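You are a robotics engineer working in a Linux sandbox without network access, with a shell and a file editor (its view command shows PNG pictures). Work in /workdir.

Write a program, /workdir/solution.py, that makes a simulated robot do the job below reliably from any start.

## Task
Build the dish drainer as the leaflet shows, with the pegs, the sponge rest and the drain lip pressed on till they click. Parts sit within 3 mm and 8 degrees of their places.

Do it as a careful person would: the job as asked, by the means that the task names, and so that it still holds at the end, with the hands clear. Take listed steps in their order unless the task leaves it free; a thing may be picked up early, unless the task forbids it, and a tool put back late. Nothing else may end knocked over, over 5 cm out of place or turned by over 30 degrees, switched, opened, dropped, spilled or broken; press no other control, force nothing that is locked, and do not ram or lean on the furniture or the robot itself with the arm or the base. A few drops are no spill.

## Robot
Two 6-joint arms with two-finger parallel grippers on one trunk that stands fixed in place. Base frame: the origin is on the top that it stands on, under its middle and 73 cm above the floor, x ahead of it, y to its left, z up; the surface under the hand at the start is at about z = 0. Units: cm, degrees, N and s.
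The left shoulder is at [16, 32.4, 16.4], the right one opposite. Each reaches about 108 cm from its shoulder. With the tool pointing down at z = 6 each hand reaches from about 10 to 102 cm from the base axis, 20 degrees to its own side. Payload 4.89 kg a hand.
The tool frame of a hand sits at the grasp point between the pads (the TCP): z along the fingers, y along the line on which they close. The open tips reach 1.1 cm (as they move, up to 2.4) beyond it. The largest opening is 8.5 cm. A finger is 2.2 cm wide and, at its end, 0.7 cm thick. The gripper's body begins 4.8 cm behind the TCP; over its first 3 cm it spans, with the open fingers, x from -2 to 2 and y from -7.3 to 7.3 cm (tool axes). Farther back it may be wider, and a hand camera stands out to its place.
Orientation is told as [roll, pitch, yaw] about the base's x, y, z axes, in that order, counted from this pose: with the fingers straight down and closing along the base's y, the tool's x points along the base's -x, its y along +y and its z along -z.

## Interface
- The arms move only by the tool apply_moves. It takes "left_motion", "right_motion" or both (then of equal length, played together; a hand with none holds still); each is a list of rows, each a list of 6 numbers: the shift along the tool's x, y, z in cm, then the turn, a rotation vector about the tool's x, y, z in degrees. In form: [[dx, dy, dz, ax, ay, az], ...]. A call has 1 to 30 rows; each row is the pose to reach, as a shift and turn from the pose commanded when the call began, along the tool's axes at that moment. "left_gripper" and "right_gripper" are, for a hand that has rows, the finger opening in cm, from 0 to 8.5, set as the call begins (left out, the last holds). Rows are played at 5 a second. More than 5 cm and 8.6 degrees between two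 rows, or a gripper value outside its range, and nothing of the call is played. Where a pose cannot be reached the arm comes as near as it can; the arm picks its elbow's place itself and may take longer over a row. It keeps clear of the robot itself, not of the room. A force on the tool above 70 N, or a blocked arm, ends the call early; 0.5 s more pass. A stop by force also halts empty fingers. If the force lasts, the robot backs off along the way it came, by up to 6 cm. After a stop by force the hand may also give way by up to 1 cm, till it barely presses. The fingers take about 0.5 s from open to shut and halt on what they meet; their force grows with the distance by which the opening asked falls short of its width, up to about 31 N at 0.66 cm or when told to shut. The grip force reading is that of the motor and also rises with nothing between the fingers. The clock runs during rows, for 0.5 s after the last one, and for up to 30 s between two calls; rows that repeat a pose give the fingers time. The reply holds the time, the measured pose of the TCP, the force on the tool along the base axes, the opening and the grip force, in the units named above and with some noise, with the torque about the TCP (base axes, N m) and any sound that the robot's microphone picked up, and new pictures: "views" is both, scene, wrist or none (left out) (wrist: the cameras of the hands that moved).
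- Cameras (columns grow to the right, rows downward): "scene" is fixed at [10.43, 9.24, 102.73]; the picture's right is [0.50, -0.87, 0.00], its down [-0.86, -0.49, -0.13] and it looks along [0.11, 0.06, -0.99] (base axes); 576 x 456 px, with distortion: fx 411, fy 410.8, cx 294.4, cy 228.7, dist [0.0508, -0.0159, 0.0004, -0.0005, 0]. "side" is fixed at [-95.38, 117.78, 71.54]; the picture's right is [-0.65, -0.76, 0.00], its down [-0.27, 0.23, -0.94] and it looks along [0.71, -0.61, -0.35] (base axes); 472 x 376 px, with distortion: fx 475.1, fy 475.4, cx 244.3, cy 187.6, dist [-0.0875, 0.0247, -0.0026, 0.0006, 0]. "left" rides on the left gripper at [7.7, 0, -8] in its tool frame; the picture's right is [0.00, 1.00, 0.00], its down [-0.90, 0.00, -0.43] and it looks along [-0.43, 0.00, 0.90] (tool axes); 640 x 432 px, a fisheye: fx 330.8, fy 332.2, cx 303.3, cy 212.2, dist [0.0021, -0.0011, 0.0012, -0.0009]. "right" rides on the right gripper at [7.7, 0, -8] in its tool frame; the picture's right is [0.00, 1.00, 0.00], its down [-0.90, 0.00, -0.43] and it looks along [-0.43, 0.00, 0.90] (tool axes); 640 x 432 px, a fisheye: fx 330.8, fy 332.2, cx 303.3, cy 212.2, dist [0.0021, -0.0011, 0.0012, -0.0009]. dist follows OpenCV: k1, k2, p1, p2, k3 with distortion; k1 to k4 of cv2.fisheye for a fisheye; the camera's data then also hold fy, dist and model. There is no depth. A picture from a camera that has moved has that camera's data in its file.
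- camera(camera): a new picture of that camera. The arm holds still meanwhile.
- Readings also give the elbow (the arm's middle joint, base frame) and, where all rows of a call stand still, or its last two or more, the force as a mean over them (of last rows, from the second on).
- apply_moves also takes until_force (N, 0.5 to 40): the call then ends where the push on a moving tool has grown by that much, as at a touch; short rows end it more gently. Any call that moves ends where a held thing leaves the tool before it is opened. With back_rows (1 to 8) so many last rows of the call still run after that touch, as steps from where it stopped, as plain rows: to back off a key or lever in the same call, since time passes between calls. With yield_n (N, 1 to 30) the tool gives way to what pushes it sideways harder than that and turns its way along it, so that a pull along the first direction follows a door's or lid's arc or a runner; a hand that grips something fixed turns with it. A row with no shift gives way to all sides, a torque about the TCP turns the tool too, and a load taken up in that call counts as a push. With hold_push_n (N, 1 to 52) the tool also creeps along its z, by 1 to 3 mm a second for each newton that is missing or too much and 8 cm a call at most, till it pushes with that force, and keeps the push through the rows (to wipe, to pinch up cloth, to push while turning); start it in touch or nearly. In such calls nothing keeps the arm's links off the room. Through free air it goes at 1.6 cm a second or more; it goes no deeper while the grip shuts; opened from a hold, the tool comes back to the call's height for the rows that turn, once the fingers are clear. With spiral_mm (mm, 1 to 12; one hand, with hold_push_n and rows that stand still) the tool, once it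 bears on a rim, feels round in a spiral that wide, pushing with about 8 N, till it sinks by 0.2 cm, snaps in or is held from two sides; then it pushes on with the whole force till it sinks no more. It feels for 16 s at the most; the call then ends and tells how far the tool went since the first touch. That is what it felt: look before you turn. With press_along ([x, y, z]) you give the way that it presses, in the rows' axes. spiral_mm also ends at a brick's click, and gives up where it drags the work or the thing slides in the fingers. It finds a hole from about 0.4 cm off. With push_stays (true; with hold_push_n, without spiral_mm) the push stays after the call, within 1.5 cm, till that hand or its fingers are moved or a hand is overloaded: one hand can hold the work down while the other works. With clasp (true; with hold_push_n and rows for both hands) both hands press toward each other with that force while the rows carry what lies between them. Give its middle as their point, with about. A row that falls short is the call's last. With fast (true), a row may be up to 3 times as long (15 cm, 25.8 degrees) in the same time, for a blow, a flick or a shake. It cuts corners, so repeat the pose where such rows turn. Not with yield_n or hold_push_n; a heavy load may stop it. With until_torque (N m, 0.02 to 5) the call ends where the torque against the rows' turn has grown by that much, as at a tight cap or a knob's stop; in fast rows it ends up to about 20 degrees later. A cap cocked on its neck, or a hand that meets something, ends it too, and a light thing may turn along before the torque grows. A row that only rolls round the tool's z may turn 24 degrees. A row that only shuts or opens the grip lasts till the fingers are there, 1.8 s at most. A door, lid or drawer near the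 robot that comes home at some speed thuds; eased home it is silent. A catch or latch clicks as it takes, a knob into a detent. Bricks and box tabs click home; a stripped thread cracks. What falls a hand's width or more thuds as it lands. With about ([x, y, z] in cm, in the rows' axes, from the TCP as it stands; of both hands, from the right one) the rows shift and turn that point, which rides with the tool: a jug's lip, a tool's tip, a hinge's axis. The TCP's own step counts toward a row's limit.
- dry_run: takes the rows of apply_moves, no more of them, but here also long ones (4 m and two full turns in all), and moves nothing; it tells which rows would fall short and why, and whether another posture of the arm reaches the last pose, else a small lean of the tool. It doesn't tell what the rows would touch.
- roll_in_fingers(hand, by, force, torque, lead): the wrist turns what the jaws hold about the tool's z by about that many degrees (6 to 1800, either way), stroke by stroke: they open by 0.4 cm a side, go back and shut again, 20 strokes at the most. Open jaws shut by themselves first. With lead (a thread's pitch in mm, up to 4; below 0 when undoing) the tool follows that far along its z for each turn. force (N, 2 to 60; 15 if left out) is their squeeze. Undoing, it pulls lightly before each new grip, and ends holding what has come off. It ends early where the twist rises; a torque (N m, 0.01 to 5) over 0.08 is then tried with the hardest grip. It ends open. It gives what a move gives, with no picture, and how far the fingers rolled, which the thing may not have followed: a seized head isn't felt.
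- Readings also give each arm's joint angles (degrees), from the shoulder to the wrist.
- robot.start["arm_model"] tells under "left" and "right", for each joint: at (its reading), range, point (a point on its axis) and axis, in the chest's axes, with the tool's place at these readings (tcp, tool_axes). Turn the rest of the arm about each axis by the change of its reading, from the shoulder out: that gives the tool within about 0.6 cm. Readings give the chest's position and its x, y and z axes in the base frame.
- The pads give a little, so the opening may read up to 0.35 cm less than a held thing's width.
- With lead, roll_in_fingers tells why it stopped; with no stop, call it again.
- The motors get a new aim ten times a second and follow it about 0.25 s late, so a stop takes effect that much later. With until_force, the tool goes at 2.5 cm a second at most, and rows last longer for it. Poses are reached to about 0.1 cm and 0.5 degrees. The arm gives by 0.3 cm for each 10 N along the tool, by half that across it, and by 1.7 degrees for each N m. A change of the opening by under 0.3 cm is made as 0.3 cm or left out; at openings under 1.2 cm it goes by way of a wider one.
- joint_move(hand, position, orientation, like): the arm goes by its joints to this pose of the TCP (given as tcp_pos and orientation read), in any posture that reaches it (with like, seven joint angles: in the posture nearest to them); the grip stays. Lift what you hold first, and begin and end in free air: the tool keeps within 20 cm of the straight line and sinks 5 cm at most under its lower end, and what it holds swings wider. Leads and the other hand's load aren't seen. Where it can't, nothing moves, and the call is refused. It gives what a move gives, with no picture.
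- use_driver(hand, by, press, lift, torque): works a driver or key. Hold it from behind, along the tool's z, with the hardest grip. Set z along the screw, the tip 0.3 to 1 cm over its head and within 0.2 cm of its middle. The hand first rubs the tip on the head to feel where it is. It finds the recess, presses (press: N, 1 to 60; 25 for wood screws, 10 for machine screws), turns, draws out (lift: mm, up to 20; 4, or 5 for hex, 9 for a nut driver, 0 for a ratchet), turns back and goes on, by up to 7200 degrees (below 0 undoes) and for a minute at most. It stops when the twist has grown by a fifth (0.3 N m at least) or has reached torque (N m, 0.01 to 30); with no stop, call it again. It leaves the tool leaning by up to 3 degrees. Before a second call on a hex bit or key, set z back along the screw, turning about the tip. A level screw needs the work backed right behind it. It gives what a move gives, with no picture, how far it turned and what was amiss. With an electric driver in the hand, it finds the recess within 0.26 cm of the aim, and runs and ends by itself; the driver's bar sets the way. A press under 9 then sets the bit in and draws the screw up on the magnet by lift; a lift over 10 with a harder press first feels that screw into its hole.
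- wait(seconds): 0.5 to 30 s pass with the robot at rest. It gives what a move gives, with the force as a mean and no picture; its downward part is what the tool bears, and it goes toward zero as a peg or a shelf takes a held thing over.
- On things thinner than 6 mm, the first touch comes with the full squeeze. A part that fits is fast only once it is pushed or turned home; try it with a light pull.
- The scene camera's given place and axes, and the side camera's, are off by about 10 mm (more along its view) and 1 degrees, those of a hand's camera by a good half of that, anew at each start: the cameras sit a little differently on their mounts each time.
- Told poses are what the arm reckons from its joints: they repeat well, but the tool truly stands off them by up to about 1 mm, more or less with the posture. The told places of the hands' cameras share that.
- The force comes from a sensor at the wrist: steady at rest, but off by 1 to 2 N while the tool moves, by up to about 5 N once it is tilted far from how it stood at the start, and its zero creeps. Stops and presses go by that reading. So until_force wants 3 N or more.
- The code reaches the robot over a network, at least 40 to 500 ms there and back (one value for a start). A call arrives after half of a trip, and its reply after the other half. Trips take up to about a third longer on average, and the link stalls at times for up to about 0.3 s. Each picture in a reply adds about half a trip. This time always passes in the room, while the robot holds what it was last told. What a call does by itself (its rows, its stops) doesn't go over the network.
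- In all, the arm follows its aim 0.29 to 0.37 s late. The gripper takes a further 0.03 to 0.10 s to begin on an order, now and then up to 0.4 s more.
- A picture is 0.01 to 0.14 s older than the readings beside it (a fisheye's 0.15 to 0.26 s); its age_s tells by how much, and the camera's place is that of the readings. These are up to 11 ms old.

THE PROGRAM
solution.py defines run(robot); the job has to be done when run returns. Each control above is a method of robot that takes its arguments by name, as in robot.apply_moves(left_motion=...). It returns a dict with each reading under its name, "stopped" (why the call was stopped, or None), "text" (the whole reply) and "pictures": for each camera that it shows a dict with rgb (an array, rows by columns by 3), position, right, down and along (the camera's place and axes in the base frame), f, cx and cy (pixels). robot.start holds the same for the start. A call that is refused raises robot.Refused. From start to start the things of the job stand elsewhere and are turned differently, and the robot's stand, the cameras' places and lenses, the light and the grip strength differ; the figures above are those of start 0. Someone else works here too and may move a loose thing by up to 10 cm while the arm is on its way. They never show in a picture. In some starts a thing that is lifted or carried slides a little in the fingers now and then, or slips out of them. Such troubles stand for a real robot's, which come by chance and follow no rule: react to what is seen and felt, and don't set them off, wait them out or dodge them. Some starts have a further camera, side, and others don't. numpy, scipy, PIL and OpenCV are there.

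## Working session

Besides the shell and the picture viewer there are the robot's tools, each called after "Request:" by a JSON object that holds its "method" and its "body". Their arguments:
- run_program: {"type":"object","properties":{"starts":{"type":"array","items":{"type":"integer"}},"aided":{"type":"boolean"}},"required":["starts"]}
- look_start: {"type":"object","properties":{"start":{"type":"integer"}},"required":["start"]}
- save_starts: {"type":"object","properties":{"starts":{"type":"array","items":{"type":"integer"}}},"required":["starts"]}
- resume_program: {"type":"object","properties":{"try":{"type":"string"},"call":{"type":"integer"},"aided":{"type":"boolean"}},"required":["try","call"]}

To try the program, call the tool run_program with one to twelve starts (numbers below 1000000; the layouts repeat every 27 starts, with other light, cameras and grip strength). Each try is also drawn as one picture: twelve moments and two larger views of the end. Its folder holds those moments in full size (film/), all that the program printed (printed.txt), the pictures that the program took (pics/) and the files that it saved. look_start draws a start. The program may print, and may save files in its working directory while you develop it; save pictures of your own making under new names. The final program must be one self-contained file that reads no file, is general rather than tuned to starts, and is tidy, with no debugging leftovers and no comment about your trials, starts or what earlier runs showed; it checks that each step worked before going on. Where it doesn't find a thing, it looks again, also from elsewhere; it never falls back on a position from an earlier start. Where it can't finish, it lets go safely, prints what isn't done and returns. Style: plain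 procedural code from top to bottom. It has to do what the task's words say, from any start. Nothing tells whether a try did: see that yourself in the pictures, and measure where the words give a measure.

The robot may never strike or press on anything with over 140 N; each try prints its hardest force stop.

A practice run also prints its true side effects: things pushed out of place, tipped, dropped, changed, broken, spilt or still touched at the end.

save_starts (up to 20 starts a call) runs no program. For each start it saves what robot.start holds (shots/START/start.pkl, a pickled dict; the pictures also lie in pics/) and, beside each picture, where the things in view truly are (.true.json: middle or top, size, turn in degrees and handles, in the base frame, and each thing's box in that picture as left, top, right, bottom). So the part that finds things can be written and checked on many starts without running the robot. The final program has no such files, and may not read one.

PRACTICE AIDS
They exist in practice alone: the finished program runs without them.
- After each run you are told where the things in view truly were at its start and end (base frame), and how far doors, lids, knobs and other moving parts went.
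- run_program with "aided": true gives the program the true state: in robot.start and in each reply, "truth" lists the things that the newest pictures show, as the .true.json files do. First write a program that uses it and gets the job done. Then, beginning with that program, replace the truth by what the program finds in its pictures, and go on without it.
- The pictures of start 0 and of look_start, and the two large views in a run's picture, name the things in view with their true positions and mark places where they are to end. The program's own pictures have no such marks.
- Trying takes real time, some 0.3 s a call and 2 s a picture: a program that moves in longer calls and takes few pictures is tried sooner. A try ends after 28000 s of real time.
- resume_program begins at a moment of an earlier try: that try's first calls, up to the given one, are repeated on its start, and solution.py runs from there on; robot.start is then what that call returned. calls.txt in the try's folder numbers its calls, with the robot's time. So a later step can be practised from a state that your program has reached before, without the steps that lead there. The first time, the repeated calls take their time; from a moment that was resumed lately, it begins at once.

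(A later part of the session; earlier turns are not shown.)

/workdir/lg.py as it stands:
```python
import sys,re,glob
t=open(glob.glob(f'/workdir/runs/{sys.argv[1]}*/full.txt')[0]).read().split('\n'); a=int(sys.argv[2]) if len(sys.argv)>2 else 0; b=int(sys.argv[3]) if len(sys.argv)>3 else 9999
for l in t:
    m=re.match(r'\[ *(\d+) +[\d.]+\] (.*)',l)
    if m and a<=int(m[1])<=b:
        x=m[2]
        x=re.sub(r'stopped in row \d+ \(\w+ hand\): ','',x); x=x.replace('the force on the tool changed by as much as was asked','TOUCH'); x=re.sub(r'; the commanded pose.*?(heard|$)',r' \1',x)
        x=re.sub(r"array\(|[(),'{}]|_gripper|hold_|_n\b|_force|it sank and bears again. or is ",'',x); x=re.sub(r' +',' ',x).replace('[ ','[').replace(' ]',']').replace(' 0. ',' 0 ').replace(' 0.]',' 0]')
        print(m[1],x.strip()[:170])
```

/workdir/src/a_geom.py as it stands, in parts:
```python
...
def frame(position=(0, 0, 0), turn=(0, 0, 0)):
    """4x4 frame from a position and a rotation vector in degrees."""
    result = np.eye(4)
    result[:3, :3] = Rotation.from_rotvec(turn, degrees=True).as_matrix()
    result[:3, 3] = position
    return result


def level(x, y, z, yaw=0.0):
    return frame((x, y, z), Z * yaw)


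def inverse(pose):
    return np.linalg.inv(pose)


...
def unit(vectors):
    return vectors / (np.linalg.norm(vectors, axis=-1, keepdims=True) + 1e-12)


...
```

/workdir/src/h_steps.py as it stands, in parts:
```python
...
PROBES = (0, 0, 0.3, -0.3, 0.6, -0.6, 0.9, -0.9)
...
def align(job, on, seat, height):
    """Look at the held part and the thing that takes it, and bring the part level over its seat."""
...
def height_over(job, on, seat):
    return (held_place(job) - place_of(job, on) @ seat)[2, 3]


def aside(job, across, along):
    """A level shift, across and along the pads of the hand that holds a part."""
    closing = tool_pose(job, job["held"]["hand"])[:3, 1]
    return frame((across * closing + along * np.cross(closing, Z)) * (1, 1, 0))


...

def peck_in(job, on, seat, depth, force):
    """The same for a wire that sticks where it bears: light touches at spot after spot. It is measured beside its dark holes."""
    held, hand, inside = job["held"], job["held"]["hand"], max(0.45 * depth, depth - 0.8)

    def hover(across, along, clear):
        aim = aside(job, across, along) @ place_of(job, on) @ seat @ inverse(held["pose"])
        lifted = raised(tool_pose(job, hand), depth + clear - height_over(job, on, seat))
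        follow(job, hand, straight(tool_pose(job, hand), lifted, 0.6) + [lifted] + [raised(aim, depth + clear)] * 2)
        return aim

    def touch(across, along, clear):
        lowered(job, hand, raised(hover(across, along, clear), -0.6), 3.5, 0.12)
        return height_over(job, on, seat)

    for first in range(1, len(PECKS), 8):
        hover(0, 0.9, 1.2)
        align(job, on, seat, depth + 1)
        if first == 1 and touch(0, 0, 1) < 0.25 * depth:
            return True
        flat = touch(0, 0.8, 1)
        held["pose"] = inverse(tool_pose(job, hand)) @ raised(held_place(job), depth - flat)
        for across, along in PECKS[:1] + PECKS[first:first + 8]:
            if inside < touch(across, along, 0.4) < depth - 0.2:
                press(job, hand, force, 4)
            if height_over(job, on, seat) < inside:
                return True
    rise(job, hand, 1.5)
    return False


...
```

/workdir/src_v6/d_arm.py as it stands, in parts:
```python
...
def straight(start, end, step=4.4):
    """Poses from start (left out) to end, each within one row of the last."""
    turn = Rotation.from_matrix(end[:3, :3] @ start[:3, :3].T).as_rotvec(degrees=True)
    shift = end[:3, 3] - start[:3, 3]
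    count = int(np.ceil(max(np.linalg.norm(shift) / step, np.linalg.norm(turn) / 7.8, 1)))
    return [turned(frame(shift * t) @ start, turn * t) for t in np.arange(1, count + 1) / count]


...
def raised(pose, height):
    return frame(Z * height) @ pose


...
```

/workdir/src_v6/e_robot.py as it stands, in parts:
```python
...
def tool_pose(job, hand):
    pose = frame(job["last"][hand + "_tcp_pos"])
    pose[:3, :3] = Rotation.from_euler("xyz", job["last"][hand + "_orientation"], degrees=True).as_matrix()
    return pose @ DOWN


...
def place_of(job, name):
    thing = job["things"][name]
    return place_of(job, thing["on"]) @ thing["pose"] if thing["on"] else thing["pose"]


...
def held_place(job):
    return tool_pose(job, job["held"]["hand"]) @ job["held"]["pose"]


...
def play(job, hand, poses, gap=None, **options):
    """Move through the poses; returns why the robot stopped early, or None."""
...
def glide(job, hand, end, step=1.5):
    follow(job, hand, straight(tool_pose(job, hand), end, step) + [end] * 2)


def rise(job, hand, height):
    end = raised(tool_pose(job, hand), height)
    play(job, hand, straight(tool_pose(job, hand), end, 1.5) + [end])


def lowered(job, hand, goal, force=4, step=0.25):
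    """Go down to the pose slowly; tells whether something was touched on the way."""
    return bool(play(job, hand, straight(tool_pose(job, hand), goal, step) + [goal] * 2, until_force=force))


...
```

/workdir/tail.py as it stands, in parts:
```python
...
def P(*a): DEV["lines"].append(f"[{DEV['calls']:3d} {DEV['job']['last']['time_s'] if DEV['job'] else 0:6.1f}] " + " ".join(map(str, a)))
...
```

```bash
cd /workdir && cat src/e_robot.py && cat mk.py inj_tail.py
```

```text
# ---------------------------------------------------------------- what is where

class Trouble(Exception):
    """A step did not go as planned."""


def tool_pose(job, hand):
    pose = frame(job["last"][hand + "_tcp_pos"])
    pose[:3, :3] = Rotation.from_euler("xyz", job["last"][hand + "_orientation"], degrees=True).as_matrix()
    return pose @ DOWN


def gap_of(job, hand):
    return min(max(job["last"][hand + "_finger_gap"], 0), 8.5)


def kind_of(name):
    return name.split()[0]


def carrier_of(job, name):
    """The thing that a part stands in, or the part itself."""
    return job["things"][name]["on"] or name


def riders(job, name):
    return [other for other, thing in job["things"].items() if thing["on"] == name]


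def located(job):
    """The things whose places are known."""
    return [name for name in job["things"] if job["things"][carrier_of(job, name)]["pose"] is not None]


def place_of(job, name):
    thing = job["things"][name]
    return place_of(job, thing["on"]) @ thing["pose"] if thing["on"] else thing["pose"]


def obstacles(job, without=()):
    """The mast, the things, the walls behind and beside the leaflet, and the odds and ends to the left of the pack."""
    known = located(job)
    x, y = place_of(job, "leaflet")[:2, 3] if "leaflet" in known else (0, 50)
    room = MAST + [box(max(70, x + 11) + 100, 0, 100, 300, 0, 120), box(0, min(-60, y - 74) - 100, 300, 100, 0, 120),
                   box(36, place_of(job, "pack")[1, 3] + 51 if "pack" in known else 55, 11, 30, 0, 15)]
    room += [box(60, 0, 17, 60, 0, 28)] * ("leaflet" not in known)
    return [(np.eye(4), room)] + [(place_of(job, name), BULK[kind_of(name)]) for name in known if name not in without]


def holding(job, hand):
    return job["held"] is not None and job["held"]["hand"] == hand


def held_place(job):
    return tool_pose(job, job["held"]["hand"]) @ job["held"]["pose"]


def part_balls(name, pose):
    """Small balls along the edges of a part."""
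    edges = SHAPES[kind_of(name)]["edges"]
    points = moved(pose, edges[::len(edges) // 50 + 1, :3])
    return np.c_[points, np.full(len(points), 0.4)]


def load_of(job, hand):
    return part_balls(job["held"]["name"], job["held"]["pose"]) if holding(job, hand) else NO_LOAD


# ---------------------------------------------------------------- moving and looking

def rows_for(job, hand, poses):
    """The rows that lead through the poses; their turns run on past half a circle."""
    back, rows = inverse(tool_pose(job, hand)), [np.zeros(6)]
    for pose in poses:
        row = as_row(back @ pose)
        if np.linalg.norm(row[3:] - rows[-1][3:]) > 180:
            row[3:] -= 360 * unit(row[3:])
        rows.append(row)
    return np.array(rows[1:]).tolist()


def play(job, hand, poses, gap=None, **options):
    """Move through the poses; returns why the robot stopped early, or None."""
    if gap is not None:
        options[hand + "_gripper"] = float(gap)
    for first in range(0, max(len(poses) - 1, 1), 29):
        if first and distance_between(tool_pose(job, hand), poses[first]) > 1:
            return "out of reach"
        options[hand + "_motion"] = rows_for(job, hand, poses[first:first + 30])
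        job["last"], job["busy"] = job["robot"].apply_moves(**options), hand
        job["heard"] += str(job["last"].get("heard", ""))
        held, stopped = job["held"], job["last"]["stopped"]
        if held and ("left the tool" in str(stopped) or gap_of(job, held["hand"]) < held["width"] / 2):
            passed = np.argmin([distance_between(pose, tool_pose(job, hand)) for pose in poses])
            tool = poses[max(passed - 2, 0)] if hand == held["hand"] else tool_pose(job, held["hand"])
            job["held"], job["missed at"] = None, moved(tool @ held["pose"], SHAPES[kind_of(held["name"])]["middle"])
            raise Trouble(f"the {held['name']} slipped out of the fingers")
        if stopped:
            return stopped
    return None


def follow(job, hand, poses, gap=None):
    """Move through the poses and make sure that the last one is reached."""
    stopped = play(job, hand, poses, gap)
    miss = as_row(inverse(poses[-1]) @ tool_pose(job, hand))
    if stopped or np.linalg.norm(miss[:3]) > 1 or np.linalg.norm(miss[3:]) > 3:
        raise Trouble(f"the {hand} hand did not get through: {stopped or 'out of reach'}")


def glide(job, hand, end, step=1.5):
    follow(job, hand, straight(tool_pose(job, hand), end, step) + [end] * 2)


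def rise(job, hand, height):
    end = raised(tool_pose(job, hand), height)
    play(job, hand, straight(tool_pose(job, hand), end, 1.5) + [end])


def lowered(job, hand, goal, force=4, step=0.25):
    """Go down to the pose slowly; tells whether something was touched on the way."""
    return bool(play(job, hand, straight(tool_pose(job, hand), goal, step) + [goal] * 2, until_force=force))


def press(job, hand, force, rows=8, **options):
    """Push straight down with this force."""
    tool = tool_pose(job, hand)
    return play(job, hand, [tool] * rows, hold_push_n=force, press_along=(-tool[2, :3]).tolist(), **options)


def set_fingers(job, hand, gap):
    play(job, hand, [tool_pose(job, hand)] * 3, gap)


def in_reach(job, hand, ways):
    """Whether the robot's own dry run passes these ways, one after the other."""
    poses = [pose for way in ways for pose in way[::-1][::len(way) // 12 + 1][::-1]]
    try:
        return "short" not in job["robot"].dry_run(**{hand + "_motion": rows_for(job, hand, poses)})["text"]
    except job["robot"].Refused:
        return False


def way_to(job, hand, end, other_tool, gap=0):
    """A way to the pose that is clear of the things, the room and the robot, or None."""
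    things = obstacles(job)
    if holding(job, other_hand(hand)):
        things.append((other_tool @ job["held"]["pose"], BULK[kind_of(job["held"]["name"])]))
    lack, way = route(hand, tool_pose(job, hand), end, max(gap, gap_of(job, hand)), things, other_tool, load_of(job, hand))
    return way if lack < 0.15 else None


def travel(job, hand, end, gap=None):
    way = way_to(job, hand, end, tool_pose(job, other_hand(hand)), gap or 0)
    if not way:
        raise Trouble(f"no clear way for the {hand} hand")
    follow(job, hand, way, gap)


def heading_of(job, hand):
    """How many degrees to the left the arm's first joint is turned."""
    return INWARD[hand] * job["last"][hand + "_joint angles"][0]


def stance(hand, heading, reach, height, pitch=0):
    """A tool pose in the plane of the arm at that heading."""
    return level(*FEET[hand], heading) @ level(reach, 13.4 * INWARD[hand], height) @ frame(turn=Y * pitch) @ DOWN


def free_headings(job, hand, margin):
    """How far the arm can swing to either side before its bulky shoulder comes that near to a thing."""
    swings = heading_of(job, hand) + np.outer((-1, 1), np.arange(200))
    angles = np.radians(swings.reshape(-1, 1) + 90 * INWARD[hand])
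    shoulders = FEET[hand] + np.dstack([13.2 * np.cos(angles), 13.2 * np.sin(angles), 16.4 + 0 * angles])
    room = box_gaps(shoulders, 8.6, obstacles(job)).reshape(2, -1)
    free = np.cumprod(room >= np.minimum(margin, np.maximum.accumulate(room, 1)), 1).sum(1)
    return swings[0, free[0] - 1], swings[1, free[1] - 1]


def parking_poses(job, hand):
    """Poses with the arm drawn in and up that it can swing to."""
    headings = np.clip(INWARD[hand] * np.array([-20, 0, 25, 55, -45, 90, -90]), *free_headings(job, hand, job["margin"]))
    poses = [stance(hand, heading, 20, 56) for heading in dict.fromkeys(headings)]
    room = clearance(hand, poses, 8.5, obstacles(job), stance(other_hand(hand), 0, 20, 56))
    return [pose for pose, free in zip(poses, room) if free > 0]


def park(job, hand):
    for pose in parking_poses(job, hand):
        if stands_at(job, hand, pose):
            return
        way = way_to(job, hand, pose, tool_pose(job, other_hand(hand)))
        if way:
            return follow(job, hand, way)


def stands_at(job, hand, pose):
    return np.linalg.norm(tool_pose(job, hand)[:3, 3] - pose[:3, 3]) < 2


def step_aside(job, hand, parked):
    """Bring the idle arm to this parking pose; tells whether there was a way."""
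    if not stands_at(job, hand, parked):
        other = other_hand(hand)
        way = way_to(job, hand, parked, tool_pose(job, other))
        if not way:
            park(job, other)
            way = way_to(job, hand, parked, tool_pose(job, other))
        if way:
            follow(job, hand, way)
    return stands_at(job, hand, parked)


def look(job, hand):
    play(job, hand, [tool_pose(job, hand)], views="wrist")
    view = make_view(job["last"]["pictures"][hand], tool_pose(job, hand), job["mounts"][hand])
    view["hand"], view["hidden"] = hand, [(tool_pose(job, each), gripper_solids(gap_of(job, each))) for each in HANDS]
    if job["held"]:
        view["hidden"].append((held_place(job), SHAPES[kind_of(job["held"]["name"])]["solids"]))
    return view


def look_from(job, hand, ends):
    """A list with the view from the first of these poses that can be reached; empty if there is none."""
    other, gap = other_hand(hand), None if holding(job, hand) else 8.5
    for parked in sorted(parking_poses(job, other), key=lambda pose: not stands_at(job, other, pose)):
        room = clearance(hand, ends, 8.5, obstacles(job), parked, load_of(job, hand))
        for end in [end for end, free in zip(ends, room) if free > 1.5][:3]:
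            if way_to(job, hand, end, parked, gap or 0) and step_aside(job, other, parked):
                way = way_to(job, hand, end, tool_pose(job, other), gap or 0)
                if way and not play(job, hand, way, gap):
                    return [look(job, hand)]
    return []


def aimed(job, hand, point, distance, roll, pitch):
    """The tool pose from which the camera looks at the point; roll counts from the direction out from the arm's foot."""
    offset = point - FEET[hand]
    pose = frame(turn=Z * (np.degrees(np.arctan2(offset[1], offset[0])) + roll)) @ frame(turn=Y * pitch) @ DOWN
    return frame(point - moved(pose @ job["mounts"][hand], Z * distance)) @ pose


def nearer_hand(job, point):
    return min(job["hands"], key=lambda hand: abs(np.linalg.norm(point - FEET[hand]) - 45))


def look_around(job, point, distance, rolls, hand=None):
    """Views of a spot from several sides, with the given hand's camera or else the handier one."""
    first = hand if hand in job["hands"] else nearer_hand(job, point)
    views = []
    for hand in sorted(job["hands"], key=lambda each: each != first):
        for roll in rolls[len(views):]:
            views += look_from(job, hand, [aimed(job, hand, point, distance * more, roll + turn, pitch)
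                                           for more in (1, 1.2, 1.5) for pitch in (10, -5, 25, -20) for turn in (0, 25, -25, 180)])
    return views
"""mk.py            -> dev build;  mk.py RUN PART -> dev build resuming at that part;  mk.py final -> clean build"""
import os,sys,glob,pickle,base64
src=''.join(open(f).read() for f in sorted(glob.glob('/workdir/src/*.py')))
if sys.argv[1:]!=['final']:
    tail=open('/workdir/tail.py').read()
    if len(sys.argv)>2:
        D=pickle.load(open(glob.glob(f'/workdir/runs/{sys.argv[1]}*/log.pkl')[0],'rb'))
        c,n,st=[s for s in D['states'] if s[1]==sys.argv[2]][int(sys.argv[3]) if len(sys.argv)>3 else 0]
        tail=tail.replace('STATE = None',f'STATE = {base64.b64encode(pickle.dumps(st))!r}; DEV["calls"] = {c}'); print('resume at call',c)
    src+=tail
    if os.environ.get('DROPS'): src+=f"\nDROPS = {os.environ['DROPS'].split(',')!r}; SEED = {os.environ.get('SEED',0)}\n"+open('/workdir/inj_tail.py').read()
    if os.environ.get('EXTRA'): src+=open('/workdir/'+os.environ['EXTRA']).read()
compile(src,'solution.py','exec'); open('/workdir/solution.py','w').write(src)

# ---- fault injection: open the fingers during a carry
_carry = carry
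def carry(job, place):
    name = job["held"]["name"]; DEV.setdefault("dropped", set())
    key = int(abs(DEV["job"]["robot"].start["left_tcp_pos"][0]) * 100 + abs(DEV["job"]["robot"].start["right_tcp_pos"][1]) * 100)
    if name in DROPS and name not in DEV["dropped"] and "spot" in job["held"]:
        DEV["dropped"].add(name); hand = job["held"]["hand"]; rng = np.random.default_rng(key + len(DEV["dropped"]) + SEED)
        way = way_to(job, hand, place @ inverse(job["held"]["pose"]), tool_pose(job, other_hand(hand)))
        k = rng.integers(1, max(2, len(way) - 4)); play(job, hand, way[:k]); held = job["held"]
        job["last"] = job["robot"].apply_moves(**{hand + "_motion": rows_for(job, hand, way[k:k + 3]), hand + "_gripper": min(held["open"] + 1, 8.5)})
        job["held"], job["missed at"] = None, moved(way[k] @ held["pose"], SHAPES[kind_of(name)]["middle"])
        raise Trouble("INJECTED drop at %s" % job["missed at"])
    return _carry(job, place)
```

```bash
cd /workdir && cat > x_tip.py <<'EOF'

def tip_a(job, on, seat, depth, force):
    held, hand = job["held"], job["held"]["hand"]
    def tool(inward, height, tilt):
        return place_of(job, on) @ seat @ frame((inward, inward, height), tilt * unit(X - Y)) @ inverse(held["pose"])
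    align(job, on, seat, depth + 1)
    glide(job, hand, tool(0.3, depth + 0.9, 6))
    lowered(job, hand, tool(0.3, 0, 6), 3.5, 0.12)
    rise(job, hand, 0.12)
    for axis in (X, Y):
        lowered(job, hand, frame(-0.7 * (place_of(job, on) @ seat)[:3, :3] @ axis) @ tool_pose(job, hand), 3, 0.04)
    off = (inverse(place_of(job, on) @ seat) @ held_place(job))[:3, 3]
    P("STEP    at", off)
    seat2 = seat @ level(*(off[:2] + 0.06), 0)
    lowered(job, hand, place_of(job, on) @ seat2 @ frame(Z * 0.4 * depth) @ inverse(held["pose"]), 6, 0.12)
    return height_over(job, on, seat) < 0.6 * depth

def tip_b(job, on, seat, depth, force):
    held, hand = job["held"], job["held"]["hand"]
    def tool(inward, height, tilt):
        return place_of(job, on) @ seat @ frame((inward, inward, height), tilt * unit(X - Y)) @ inverse(held["pose"])
    align(job, on, seat, depth + 1)
    glide(job, hand, tool(0.3, depth + 0.9, 6))
    lowered(job, hand, tool(0.3, 0, 6), 3.5, 0.12)
    end = tool(-0.3, height_over(job, on, seat), 6)
    play(job, hand, straight(tool_pose(job, hand), end, 0.06) + [end] * 8, hold_push_n=7, press_along=(-end[2, :3]).tolist())
    P("STEP    at", (inverse(place_of(job, on) @ seat) @ held_place(job))[:3, 3])
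    if height_over(job, on, seat) < depth - 0.3:
        glide(job, hand, tool(0, 0.4 * depth, 0))
        return True
    return False

def tip_in(job, on, seat, depth, force):
    for off in [(0, 0), (.15, 0), (0, -.15), (.15, .15), (-.15, -.15), (.15, -.15), (-.15, .15), (.25, .25)]:
        for f in (tip_a, tip_b):
            ok = f(job, on, seat @ level(*off, 0), depth, force); h = height_over(job, on, seat)
            P("STEP", f.__name__, off, ok, "%.2f" % h, job["last"][job["held"]["hand"] + "_wrist_force"])
            rise(job, job["held"]["hand"], depth + 1.2 - h)
    raise RuntimeError
EOF
EXTRA=x_tip.py python mk.py 025_start6 holder
```

```text
resume at call 75
```

Request:
{"method": "resume_program", "body": {"try": "025_start6", "call": 75, "aided": true}}

```text
start 6: the program ran to its end; ended at 614 s after 138 calls; force stops 0; side effects: dd cup is still touched; picture: runs/027_start6/film.png
truly, at the start (base frame, cm): drainer base middle [29.1, 2.7, 1.5], turned -13.0 degrees; plate hoop middle [24.3, 34.3, 4.8], turned -104.0 degrees; plate hoop middle [23.5, 30.8, 4.8], turned -104.0 degrees; plate hoop middle [22.6, 27.3, 4.8], turned -104.0 degrees; plate hoop middle [21.7, 23.8, 4.8], turned -104.0 degrees; cutlery holder middle [40.6, -19.9, 4.3], turned 128.0 degrees; cutlery divider middle [29.1, -20.0, 5.4], turned -112.0 degrees; bottle peg middle [33.1, 32.1, 6.3], turned 76.0 degrees; bottle peg middle [32.2, 28.6, 6.3], turned 76.0 degrees; bottle peg middle [31.3, 25.1, 6.3], turned 76.0 degrees; bottle peg middle [30.4, 21.6, 6.3], turned 76.0 degrees; sponge rest middle [33.7, -33.1, 1.4], turned 86.0 degrees; drain lip middle [24.7, -36.6, 0.8], turned 79.0 degrees; drainer leaflet middle [60.4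, 5.9, 13.3], turned -88.0 degrees; packing block middle [25.5, 28.4, 1.6], turned -104.0 degrees; slotted block middle [29.1, -20.0, 1.2], turned -112.0 degrees
truly, at the end (base frame, cm): drainer base middle [29.3, 2.9, 1.5], turned -12.0 degrees; plate hoop middle [24.3, 34.3, 4.8], turned -104.0 degrees; plate hoop middle [23.5, 30.8, 4.8], turned -104.0 degrees; plate hoop middle [22.6, 27.3, 4.8], turned -104.0 degrees; plate hoop middle [21.7, 23.8, 4.8], turned -104.0 degrees; cutlery holder middle [41.9, 4.8, 8.3], turned 168.0 degrees; cutlery divider middle [29.1, -20.0, 5.4], turned -112.0 degrees; bottle peg middle [33.1, 32.1, 6.3], turned 76.0 degrees; bottle peg middle [32.2, 28.6, 6.3], turned 76.0 degrees; bottle peg middle [31.3, 25.1, 6.3], turned 76.0 degrees; bottle peg middle [30.4, 21.6, 6.3], turned 76.0 degrees; sponge rest middle [40.3, -4.1, 3.4], turned 168.0 degrees; drain lip middle [18.9, -4.3, 2.8], turned -12.0 degrees; drainer leaflet middle [60.4, 5.9, 13.3], turned -88.0 degrees; slotted block middle [29.1, -20.0, 1.2], turned -112.0 degrees; packing block middle [25.5, 28.4, 1.6], turned -104.0 degrees
   ~^^^^^^^^^
  File "solution.py", line 1736, in assemble
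    insert(job, "base", level(*spot, yaw_of(inverse(place_of(job, "base")) @ grip["target"])), *FITS[kind][:2])
    ~~~~~~^^^^^^^^^^^^^^^^^^^^^^^^^^^^^^^^^^^^^^^^^^^^^^^^^^^^^^^^^^^^^^^^^^^^^^^^^^^^^^^^^^^^^^^^^^^^^^^^^^^^^
  File "solution.py", line 1934, in g
    try: r = f(*a, **k)
             ~^^^^^^^^^
  File "solution.py", line 1576, in insert
    if not {"hoop": peck_in, "holder": tip_in}.get(kind_of(name), feel_in)(job, on, seat, depth, force):
           ~~~~~~~~~~~~~~~~~~~~~~~~~~~~~~~~~~~~~~~~~~~~~~~~~~~~~~~~~~~~~~~^^^^^^^^^^^^^^^^^^^^^^^^^^^^^
  File "solution.py", line 2050, in tip_in
    raise RuntimeError
RuntimeError

[ 95  324.1] STEP    at [-0.15 -0.1   1.01]
[ 96  327.5] STEP tip_a (0, 0) True 0.29 [0.5, 0.6, -0.7]
[102  342.5] STEP    at [-0.13 -0.07  0.36]
[103  344.1] STEP tip_b (0, 0) True 0.19 [-1.0, -1.5, -1.4]
[111  363.9] STEP    at [-0.31 -0.11  0.9 ]
[112  367.3] STEP tip_a (0.15, 0) True 0.42 [0.0, 0.3, -0.6]
[118  382.2] STEP    at [-0.07 -0.13  0.76]
[118  382.2] STEP tip_b (0.15, 0) False 0.76 [-2.8, -5.0, 6.9]
[126  400.0] STEP    at [-0.13 -0.    0.94]
[127  403.4] STEP tip_a (0, -0.15) True 0.36 [-0.5, 0.5, -0.4]
[133  418.2] STEP    at [-0.05  0.03  0.4 ]
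[134  419.8] STEP tip_b (0, -0.15) True 0.08 [-0.6, -3.8, -1.2]
[142  440.2] STEP    at [-0.29 -0.29  0.99]
[143  443.6] STEP tip_a (0.15, 0.15) True 0.33 [-0.9, 0.6, -0.2]
[149  458.4] STEP    at [-0.26 -0.21  0.33]
[150  460.0] STEP tip_b (0.15, 0.15) True 0.14 [4.0, 3.1, -1.2]
[158  477.4] STEP    at [0.03 0.07 0.91]
[159  480.9] STEP tip_a (-0.15, -0.15) True 0.35 [0.1, 0.6, -0.8]
[165  495.8] STEP    at [-0.03  0.01  0.41]
[166  497.4] STEP tip_b (-0.15, -0.15) True -0.00 [-2.8, -1.2, -1.8]
[174  516.7] STEP    at [-0.3   0.07  0.9 ]
[175  520.0] STEP tip_a (0.15, -0.15) True 0.37 [-1.7, 1.3, -0.3]
[181  534.8] STEP    at [-0.12  0.05  0.77]
[181  534.8] STEP tip_b (0.15, -0.15) False 0.77 [-4.3, -5.2, 7.3]
[189  553.1] STEP    at [ 0.02 -0.26  0.91]
[190  556.5] STEP tip_a (-0.15, 0.15) True 0.39 [-0.8, 0.9, -0.3]
[196  571.4] STEP    at [-0.01 -0.11  0.8 ]
[196  571.4] STEP tip_b (-0.15, 0.15) False 0.80 [-6.0, -1.2, 6.8]
[204  592.3] STEP    at [-0.39 -0.34  0.99]
[205  595.7] STEP tip_a (0.25, 0.25) True 0.31 [0.0, -0.6, 0.0]
[211  610.8] STEP    at [-0.33 -0.31  0.29]
[212  612.4] STEP tip_b (0.25, 0.25) True 0.17 [5.7, 5.6, -1.0]
[213  614.0] END cpu 7
```

```bash
cd /workdir && grep -n "^FITS" -A4 src/*.py && python - <<'EOF'
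import re
s=open('src/h_steps.py').read()
a=s.index('def tip_in('); b=s.index('def peck_in(')
s=s[:a]+'''def tip_in(job, on, seat, depth, force):
    """The same for a box in a tight collar: one corner dips in and feels for the two walls beside it, then the rest follows."""
    held, hand = job["held"], job["held"]["hand"]
    for probe in PROBES:
        align(job, on, seat, depth + 1)
        collar = aside(job, 0, probe) @ place_of(job, on) @ seat
        tipped = collar @ frame((0.35, 0.35, 0), 6 * unit(X - Y)) @ inverse(held["pose"])
        glide(job, hand, raised(tipped, depth + 0.9))
        lowered(job, hand, tipped, 3.5, 0.12)
        rise(job, hand, 0.12)
        for axis in collar[:3, :2].T:
            lowered(job, hand, frame(-0.8 * axis) @ tool_pose(job, hand), 3, 0.04)
        middle = (inverse(collar) @ held_place(job))[:2, 3] + 0.06
        lowered(job, hand, collar @ level(*middle, 0.3 * depth) @ inverse(held["pose"]), 6, 0.12)
        if height_over(job, on, seat) < 0.6 * depth:
            return True
        rise(job, hand, 1.5)
    return False


'''+s[b:]
open('src/h_steps.py','w').write(s)
EOF
python mk.py 025_start6 "hoop 3"
```

```text
src/g_job.py:24:FITS = {"lip": (0.85, 28, (0,)), "rest": (0.85, 28, (0, 180)), "holder": (0.87, 10, (0, 180)),
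src/g_job.py-25-        "divider": (8.2, 10, (0, 180)), "hoop": (1.45, 10, (0, 180)), "peg": (1.4, 14, range(0, 360, 30))}
src/g_job.py-26-SEATS = {"lip": [(-8.7, -9.13, 2)], "rest": [(12.3, -4.5, 2)], "holder": [(12.2, 4.8, 2)], "divider": [(12.2, 4.8, 2.3)],
src/g_job.py-27-         "hoop": [(u, 1.5, 0.55) for u, _ in HOOP_HOLES[::2]], "peg": [(u, v, 0.6) for u, v in PEG_HOLES]}
src/g_job.py-28-LIFT, HOVER = 5, 6
resume at call 291
```

Request:
{"method": "resume_program", "body": {"try": "025_start6", "call": 291, "aided": true}}

```text
start 6: the program ran to its end; ended at 1097 s after 124 calls; force stops 0; side effects: none; picture: runs/028_start6/film.png
truly, at the start (base frame, cm): drainer base middle [29.1, 2.7, 1.5], turned -13.0 degrees; plate hoop middle [24.3, 34.3, 4.8], turned -104.0 degrees; plate hoop middle [23.5, 30.8, 4.8], turned -104.0 degrees; plate hoop middle [22.6, 27.3, 4.8], turned -104.0 degrees; plate hoop middle [21.7, 23.8, 4.8], turned -104.0 degrees; cutlery holder middle [40.6, -19.9, 4.3], turned 128.0 degrees; cutlery divider middle [29.1, -20.0, 5.4], turned -112.0 degrees; bottle peg middle [33.1, 32.1, 6.3], turned 76.0 degrees; bottle peg middle [32.2, 28.6, 6.3], turned 76.0 degrees; bottle peg middle [31.3, 25.1, 6.3], turned 76.0 degrees; bottle peg middle [30.4, 21.6, 6.3], turned 76.0 degrees; sponge rest middle [33.7, -33.1, 1.4], turned 86.0 degrees; drain lip middle [24.7, -36.6, 0.8], turned 79.0 degrees; drainer leaflet middle [60.4, 5.9, 13.3], turned -88.0 degrees; packing block middle [25.5, 28.4, 1.6], turned -104.0 degrees; slotted block middle [29.1, -20.0, 1.2], turned -112.0 degrees
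truly, at the end (base frame, cm): drainer base middle [29.1, 2.7, 1.5], turned -13.0 degrees; plate hoop middle [25.8, 4.9, 5.0], turned 167.0 degrees; plate hoop middle [22.6, 5.7, 5.0], turned 168.0 degrees; plate hoop middle [19.2, 6.4, 5.0], turned 168.0 degrees; plate hoop middle [15.9, 7.2, 5.0], turned 168.0 degrees; cutlery holder middle [42.0, 4.8, 6.3], turned 168.0 degrees; cutlery divider middle [42.1, 4.9, 7.4], turned -12.0 degrees; bottle peg middle [33.9, -2.5, 6.5], turned -13.0 degrees; bottle peg middle [35.7, 5.8, 6.5], turned 17.0 degrees; bottle peg middle [28.6, -1.3, 6.5], turned -11.0 degrees; bottle peg middle [30.4, 7.0, 6.5], turned 17.0 degrees; sponge rest middle [40.0, -4.3, 3.4], turned 168.0 degrees; drain lip middle [18.6, -4.4, 2.8], turned -12.0 degrees
The dish drainer is built.
[415 1096.0] END mm li2 re2 ho2 di3 ho1 ho1 ho0 ho1 pe0 pe1 pe1 pe0
[415 1096.0] END cpu 33
```

```bash
cd /workdir && python lg.py 028 | cut -c1-170 | head -70
```

```text
291 ===== hoop 3 cpu 1
292 pick hoop 3 left lean 10 w 0.6 cost 2.2
294 locate pack True [31.78 26.84 0 -104.1 0] moved [-0.02 0.05 -0.04] sup 0.60 235
296 l until: 6 p [22.9 27.21 10.08] F [-0.95 0.49 0.66] gap 2.09 |
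297 locate pack True [31.78 26.86 0 -104.05 0] moved [-0.02 -0. 0.05] sup 0.49 176
298 l left: 0.0 p [22.89 27.21 10.08] F [-0.93 0.48 0.91] gap 0.55 |
302 held [-0. 0.01 -0. 0.08 0.01 0.77] tip [0. -0.02 0] sup 0.54 44
302 TRUE-prior tool axes [0.05 -0.01 0.02] tilt 0 prior tilt 0.2
302 locate base True [29.1 2.7 0 -12.54 0] moved [0.04 -0.03 0] sup 0.85 159
305 l until: 3.5 p [19.18 6.09 11.64] F [0.0 1.2 0.3] gap 0.55 | TOUCH
307 l until: 3.5 p [19.1 5.35 11.69] F [-0.1 1.1 0.4] gap 0.55 | TOUCH
309 l until: 3.5 p [19.23 6.14 10.29] F [0.1 1.0 1.0] gap 0.55 | TOUCH
310 locate base True [29.12 2.69 0 -12.53 0] moved [0.02 -0. 0.01] sup 0.88 147
311 l push: 10 p [19.29 6.12 10.27] F [-0.19 2.82 8.71] gap 0.55 |
313 sitting hoop 3 0.71 [-0.04 -0. 0 -0. 0.19 0.17]
315 locate base True [29.08 2.71 0 -12.59 0] moved [-0.04 0.01 -0.06] sup 0.88 156
315 sitting hoop 3 0.66 [-0.02 -0. -0. -0. -0.32 0.24]
315 ===== hoop 4 cpu 5
316 pick hoop 4 left lean 0 w 0.6 cost 1.2
318 locate pack True [31.77 26.85 0 -104.01 0] moved [0.01 -0.01 0.04] sup 0.77 262
320 l until: 6 p [21.83 23.75 10.16] F [-0.49 0.41 1.03] gap 2.09 |
321 locate pack True [31.77 26.86 0 -104.04 0] moved [-0.01 -0. -0.04] sup 0.76 199
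322 l left: 0.0 p [21.82 23.75 10.17] F [-0.61 0.4 1.27] gap 0.55 |
326 held [-0. 0.04 -0. 0.76 0 0.45] tip [0. -0.09 -0.] sup 0.65 72
326 TRUE-prior tool axes [-0.01 -0.06 -0.08] tilt 1 prior tilt 0.3
326 locate base True [29.09 2.72 0 -12.53 0] moved [0.01 0.01 0.06] sup 0.86 157
329 l until: 3.5 p [15.84 7.1 10.37] F [-0.7 0.0 1.5] gap 0.55 | TOUCH
330 locate base True [29.08 2.71 0 -12.61 0] moved [-0.01 -0.01 -0.08] sup 0.78 145
331 l push: 10 p [15.97 7.06 10.35] F [-1.01 1.2 8.57] gap 0.55 |
333 sitting hoop 4 0.66 [0.01 0 0. 0 -0.61 0.24]
335 locate base True [29.08 2.72 0 -12.59 0] moved [-0. 0.01 0.02] sup 0.88 164
335 sitting hoop 4 0.51 [-0.03 0 -0. 0.01 -0.46 0.48]
335 ===== peg 1 cpu 8
336 pick peg 1 left lean 0 w 1.6 cost 1.6
338 locate pack True [31.79 26.89 0 -104.07 0] moved [-0.03 0.01 -0.03] sup 0.78 243
340 l until: 6 p [33.09 32.16 12.73] F [-0.78 0.31 0.8] gap 3.07 |
341 locate pack True [31.82 26.91 0 -104.05 0] moved [-0.02 0.02 0.02] sup 0.65 266
342 l left: 0.0 p [33.09 32.17 12.73] F [-1.04 0.29 1.22] gap 1.51 |
345 held [0.01 0.03 -0.06 0.28 0.14 -0.] tip [0.04 -0.03 -0.06] sup 0.77 60
345 TRUE-prior tool axes [0.07 -0.01 0.03] tilt 0 prior tilt 0.1
345 locate base True [29.11 2.7 0 -12.49 0] moved [0.03 -0.02 0.1] sup 0.80 104
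348 l until: 4 p [33.9 -2.5 13.88] F [-1.1 0.4 1.8] gap 1.51 | TOUCH
349 l push: 14 spiral_mm: 3 p [33.87 -2.6 13.0] F [-0.63 0.68 7.28] gap 1.51 | held from two sides heard snap
350 l push: 14 p [33.99 -2.73 12.88] F [-1.16 0.34 11.49] gap 1.51 |
353 locate base True [29.12 2.7 0 -12.49 0] moved [0.01 0.01 -0.01] sup 0.79 106
353 sitting peg 1 0.84 [-0. 0.02 0.03 -0.89 -0.67 -0.01]
353 ===== peg 2 cpu 12
354 pick peg 2 left lean 0 w 1.6 cost 1.6
356 locate pack True [31.77 26.88 0 -104.11 0] moved [0.03 -0.04 -0.06] sup 0.76 217
358 l until: 6 p [32.18 28.64 12.78] F [-0.51 0.11 1.17] gap 3.07 |
359 locate pack True [31.8 26.9 0 -104.13 0] moved [-0.02 0.02 -0.02] sup 0.71 233
360 l left: 0.0 p [32.19 28.64 12.79] F [-0.8 0.03 1.89] gap 1.56 |
363 held [0.02 0.04 -0.08 0.52 0.16 -0.] tip [0.06 -0.07 -0.08] sup 0.81 61
363 TRUE-prior tool axes [0.12 -0.03 -0.04] tilt 1 prior tilt 0.2
363 locate base True [29.13 2.71 0 -12.52 0] moved [0.01 0 -0.03] sup 0.76 108
366 l until: 4 p [35.79 5.82 13.94] F [-0.8 0.4 1.6] gap 1.56 | TOUCH
367 l push: 14 spiral_mm: 3 p [35.76 5.8 12.96] F [-0.22 0.57 7.53] gap 1.51 | held from two sides heard snap
368 l push: 14 p [35.84 5.78 12.93] F [-0.77 0.24 12.19] gap 1.51 |
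371 locate base True [29.13 2.71 0 -12.58 0] moved [0. 0.01 -0.06] sup 0.78 107
371 sitting peg 2 0.69 [0.01 0.01 0.11 -0.06 -0.35 -0.]
371 ===== peg 3 cpu 15
372 pick peg 3 left lean 0 w 1.6 cost 1.7
374 locate pack True [31.74 26.9 0 -104. 0] moved [0.01 -0.06 0.12] sup 0.68 217
376 l until: 6 p [31.36 25.15 12.7] F [-0.36 0.11 1.0] gap 3.07 |
377 locate pack True [31.77 26.9 0 -103.94 0] moved [0. 0.03 0.06] sup 0.65 222
378 l left: 0.0 p [31.36 25.15 12.71] F [-0.61 0.13 1.58] gap 1.51 |
381 held [0.01 0.03 -0.08 0.05 0.06 -0.] tip [0.02 0.02 -0.08] sup 0.83 60
381 TRUE-prior tool axes [0.07 0.04 -0.03] tilt 0 prior tilt 0.2
381 locate base True [29.12 2.71 0 -12.56 0] moved [-0.01 -0.01 0.02] sup 0.72 127
384 l until: 4 p [28.54 -1.31 13.68] F [-0.8 0.3 -1.5] gap 1.51 | TOUCH
```

```bash
cd /workdir && cp -r src src_v7 && DROPS="hoop 2,peg 3" python mk.py
```

```text
(no output)
```

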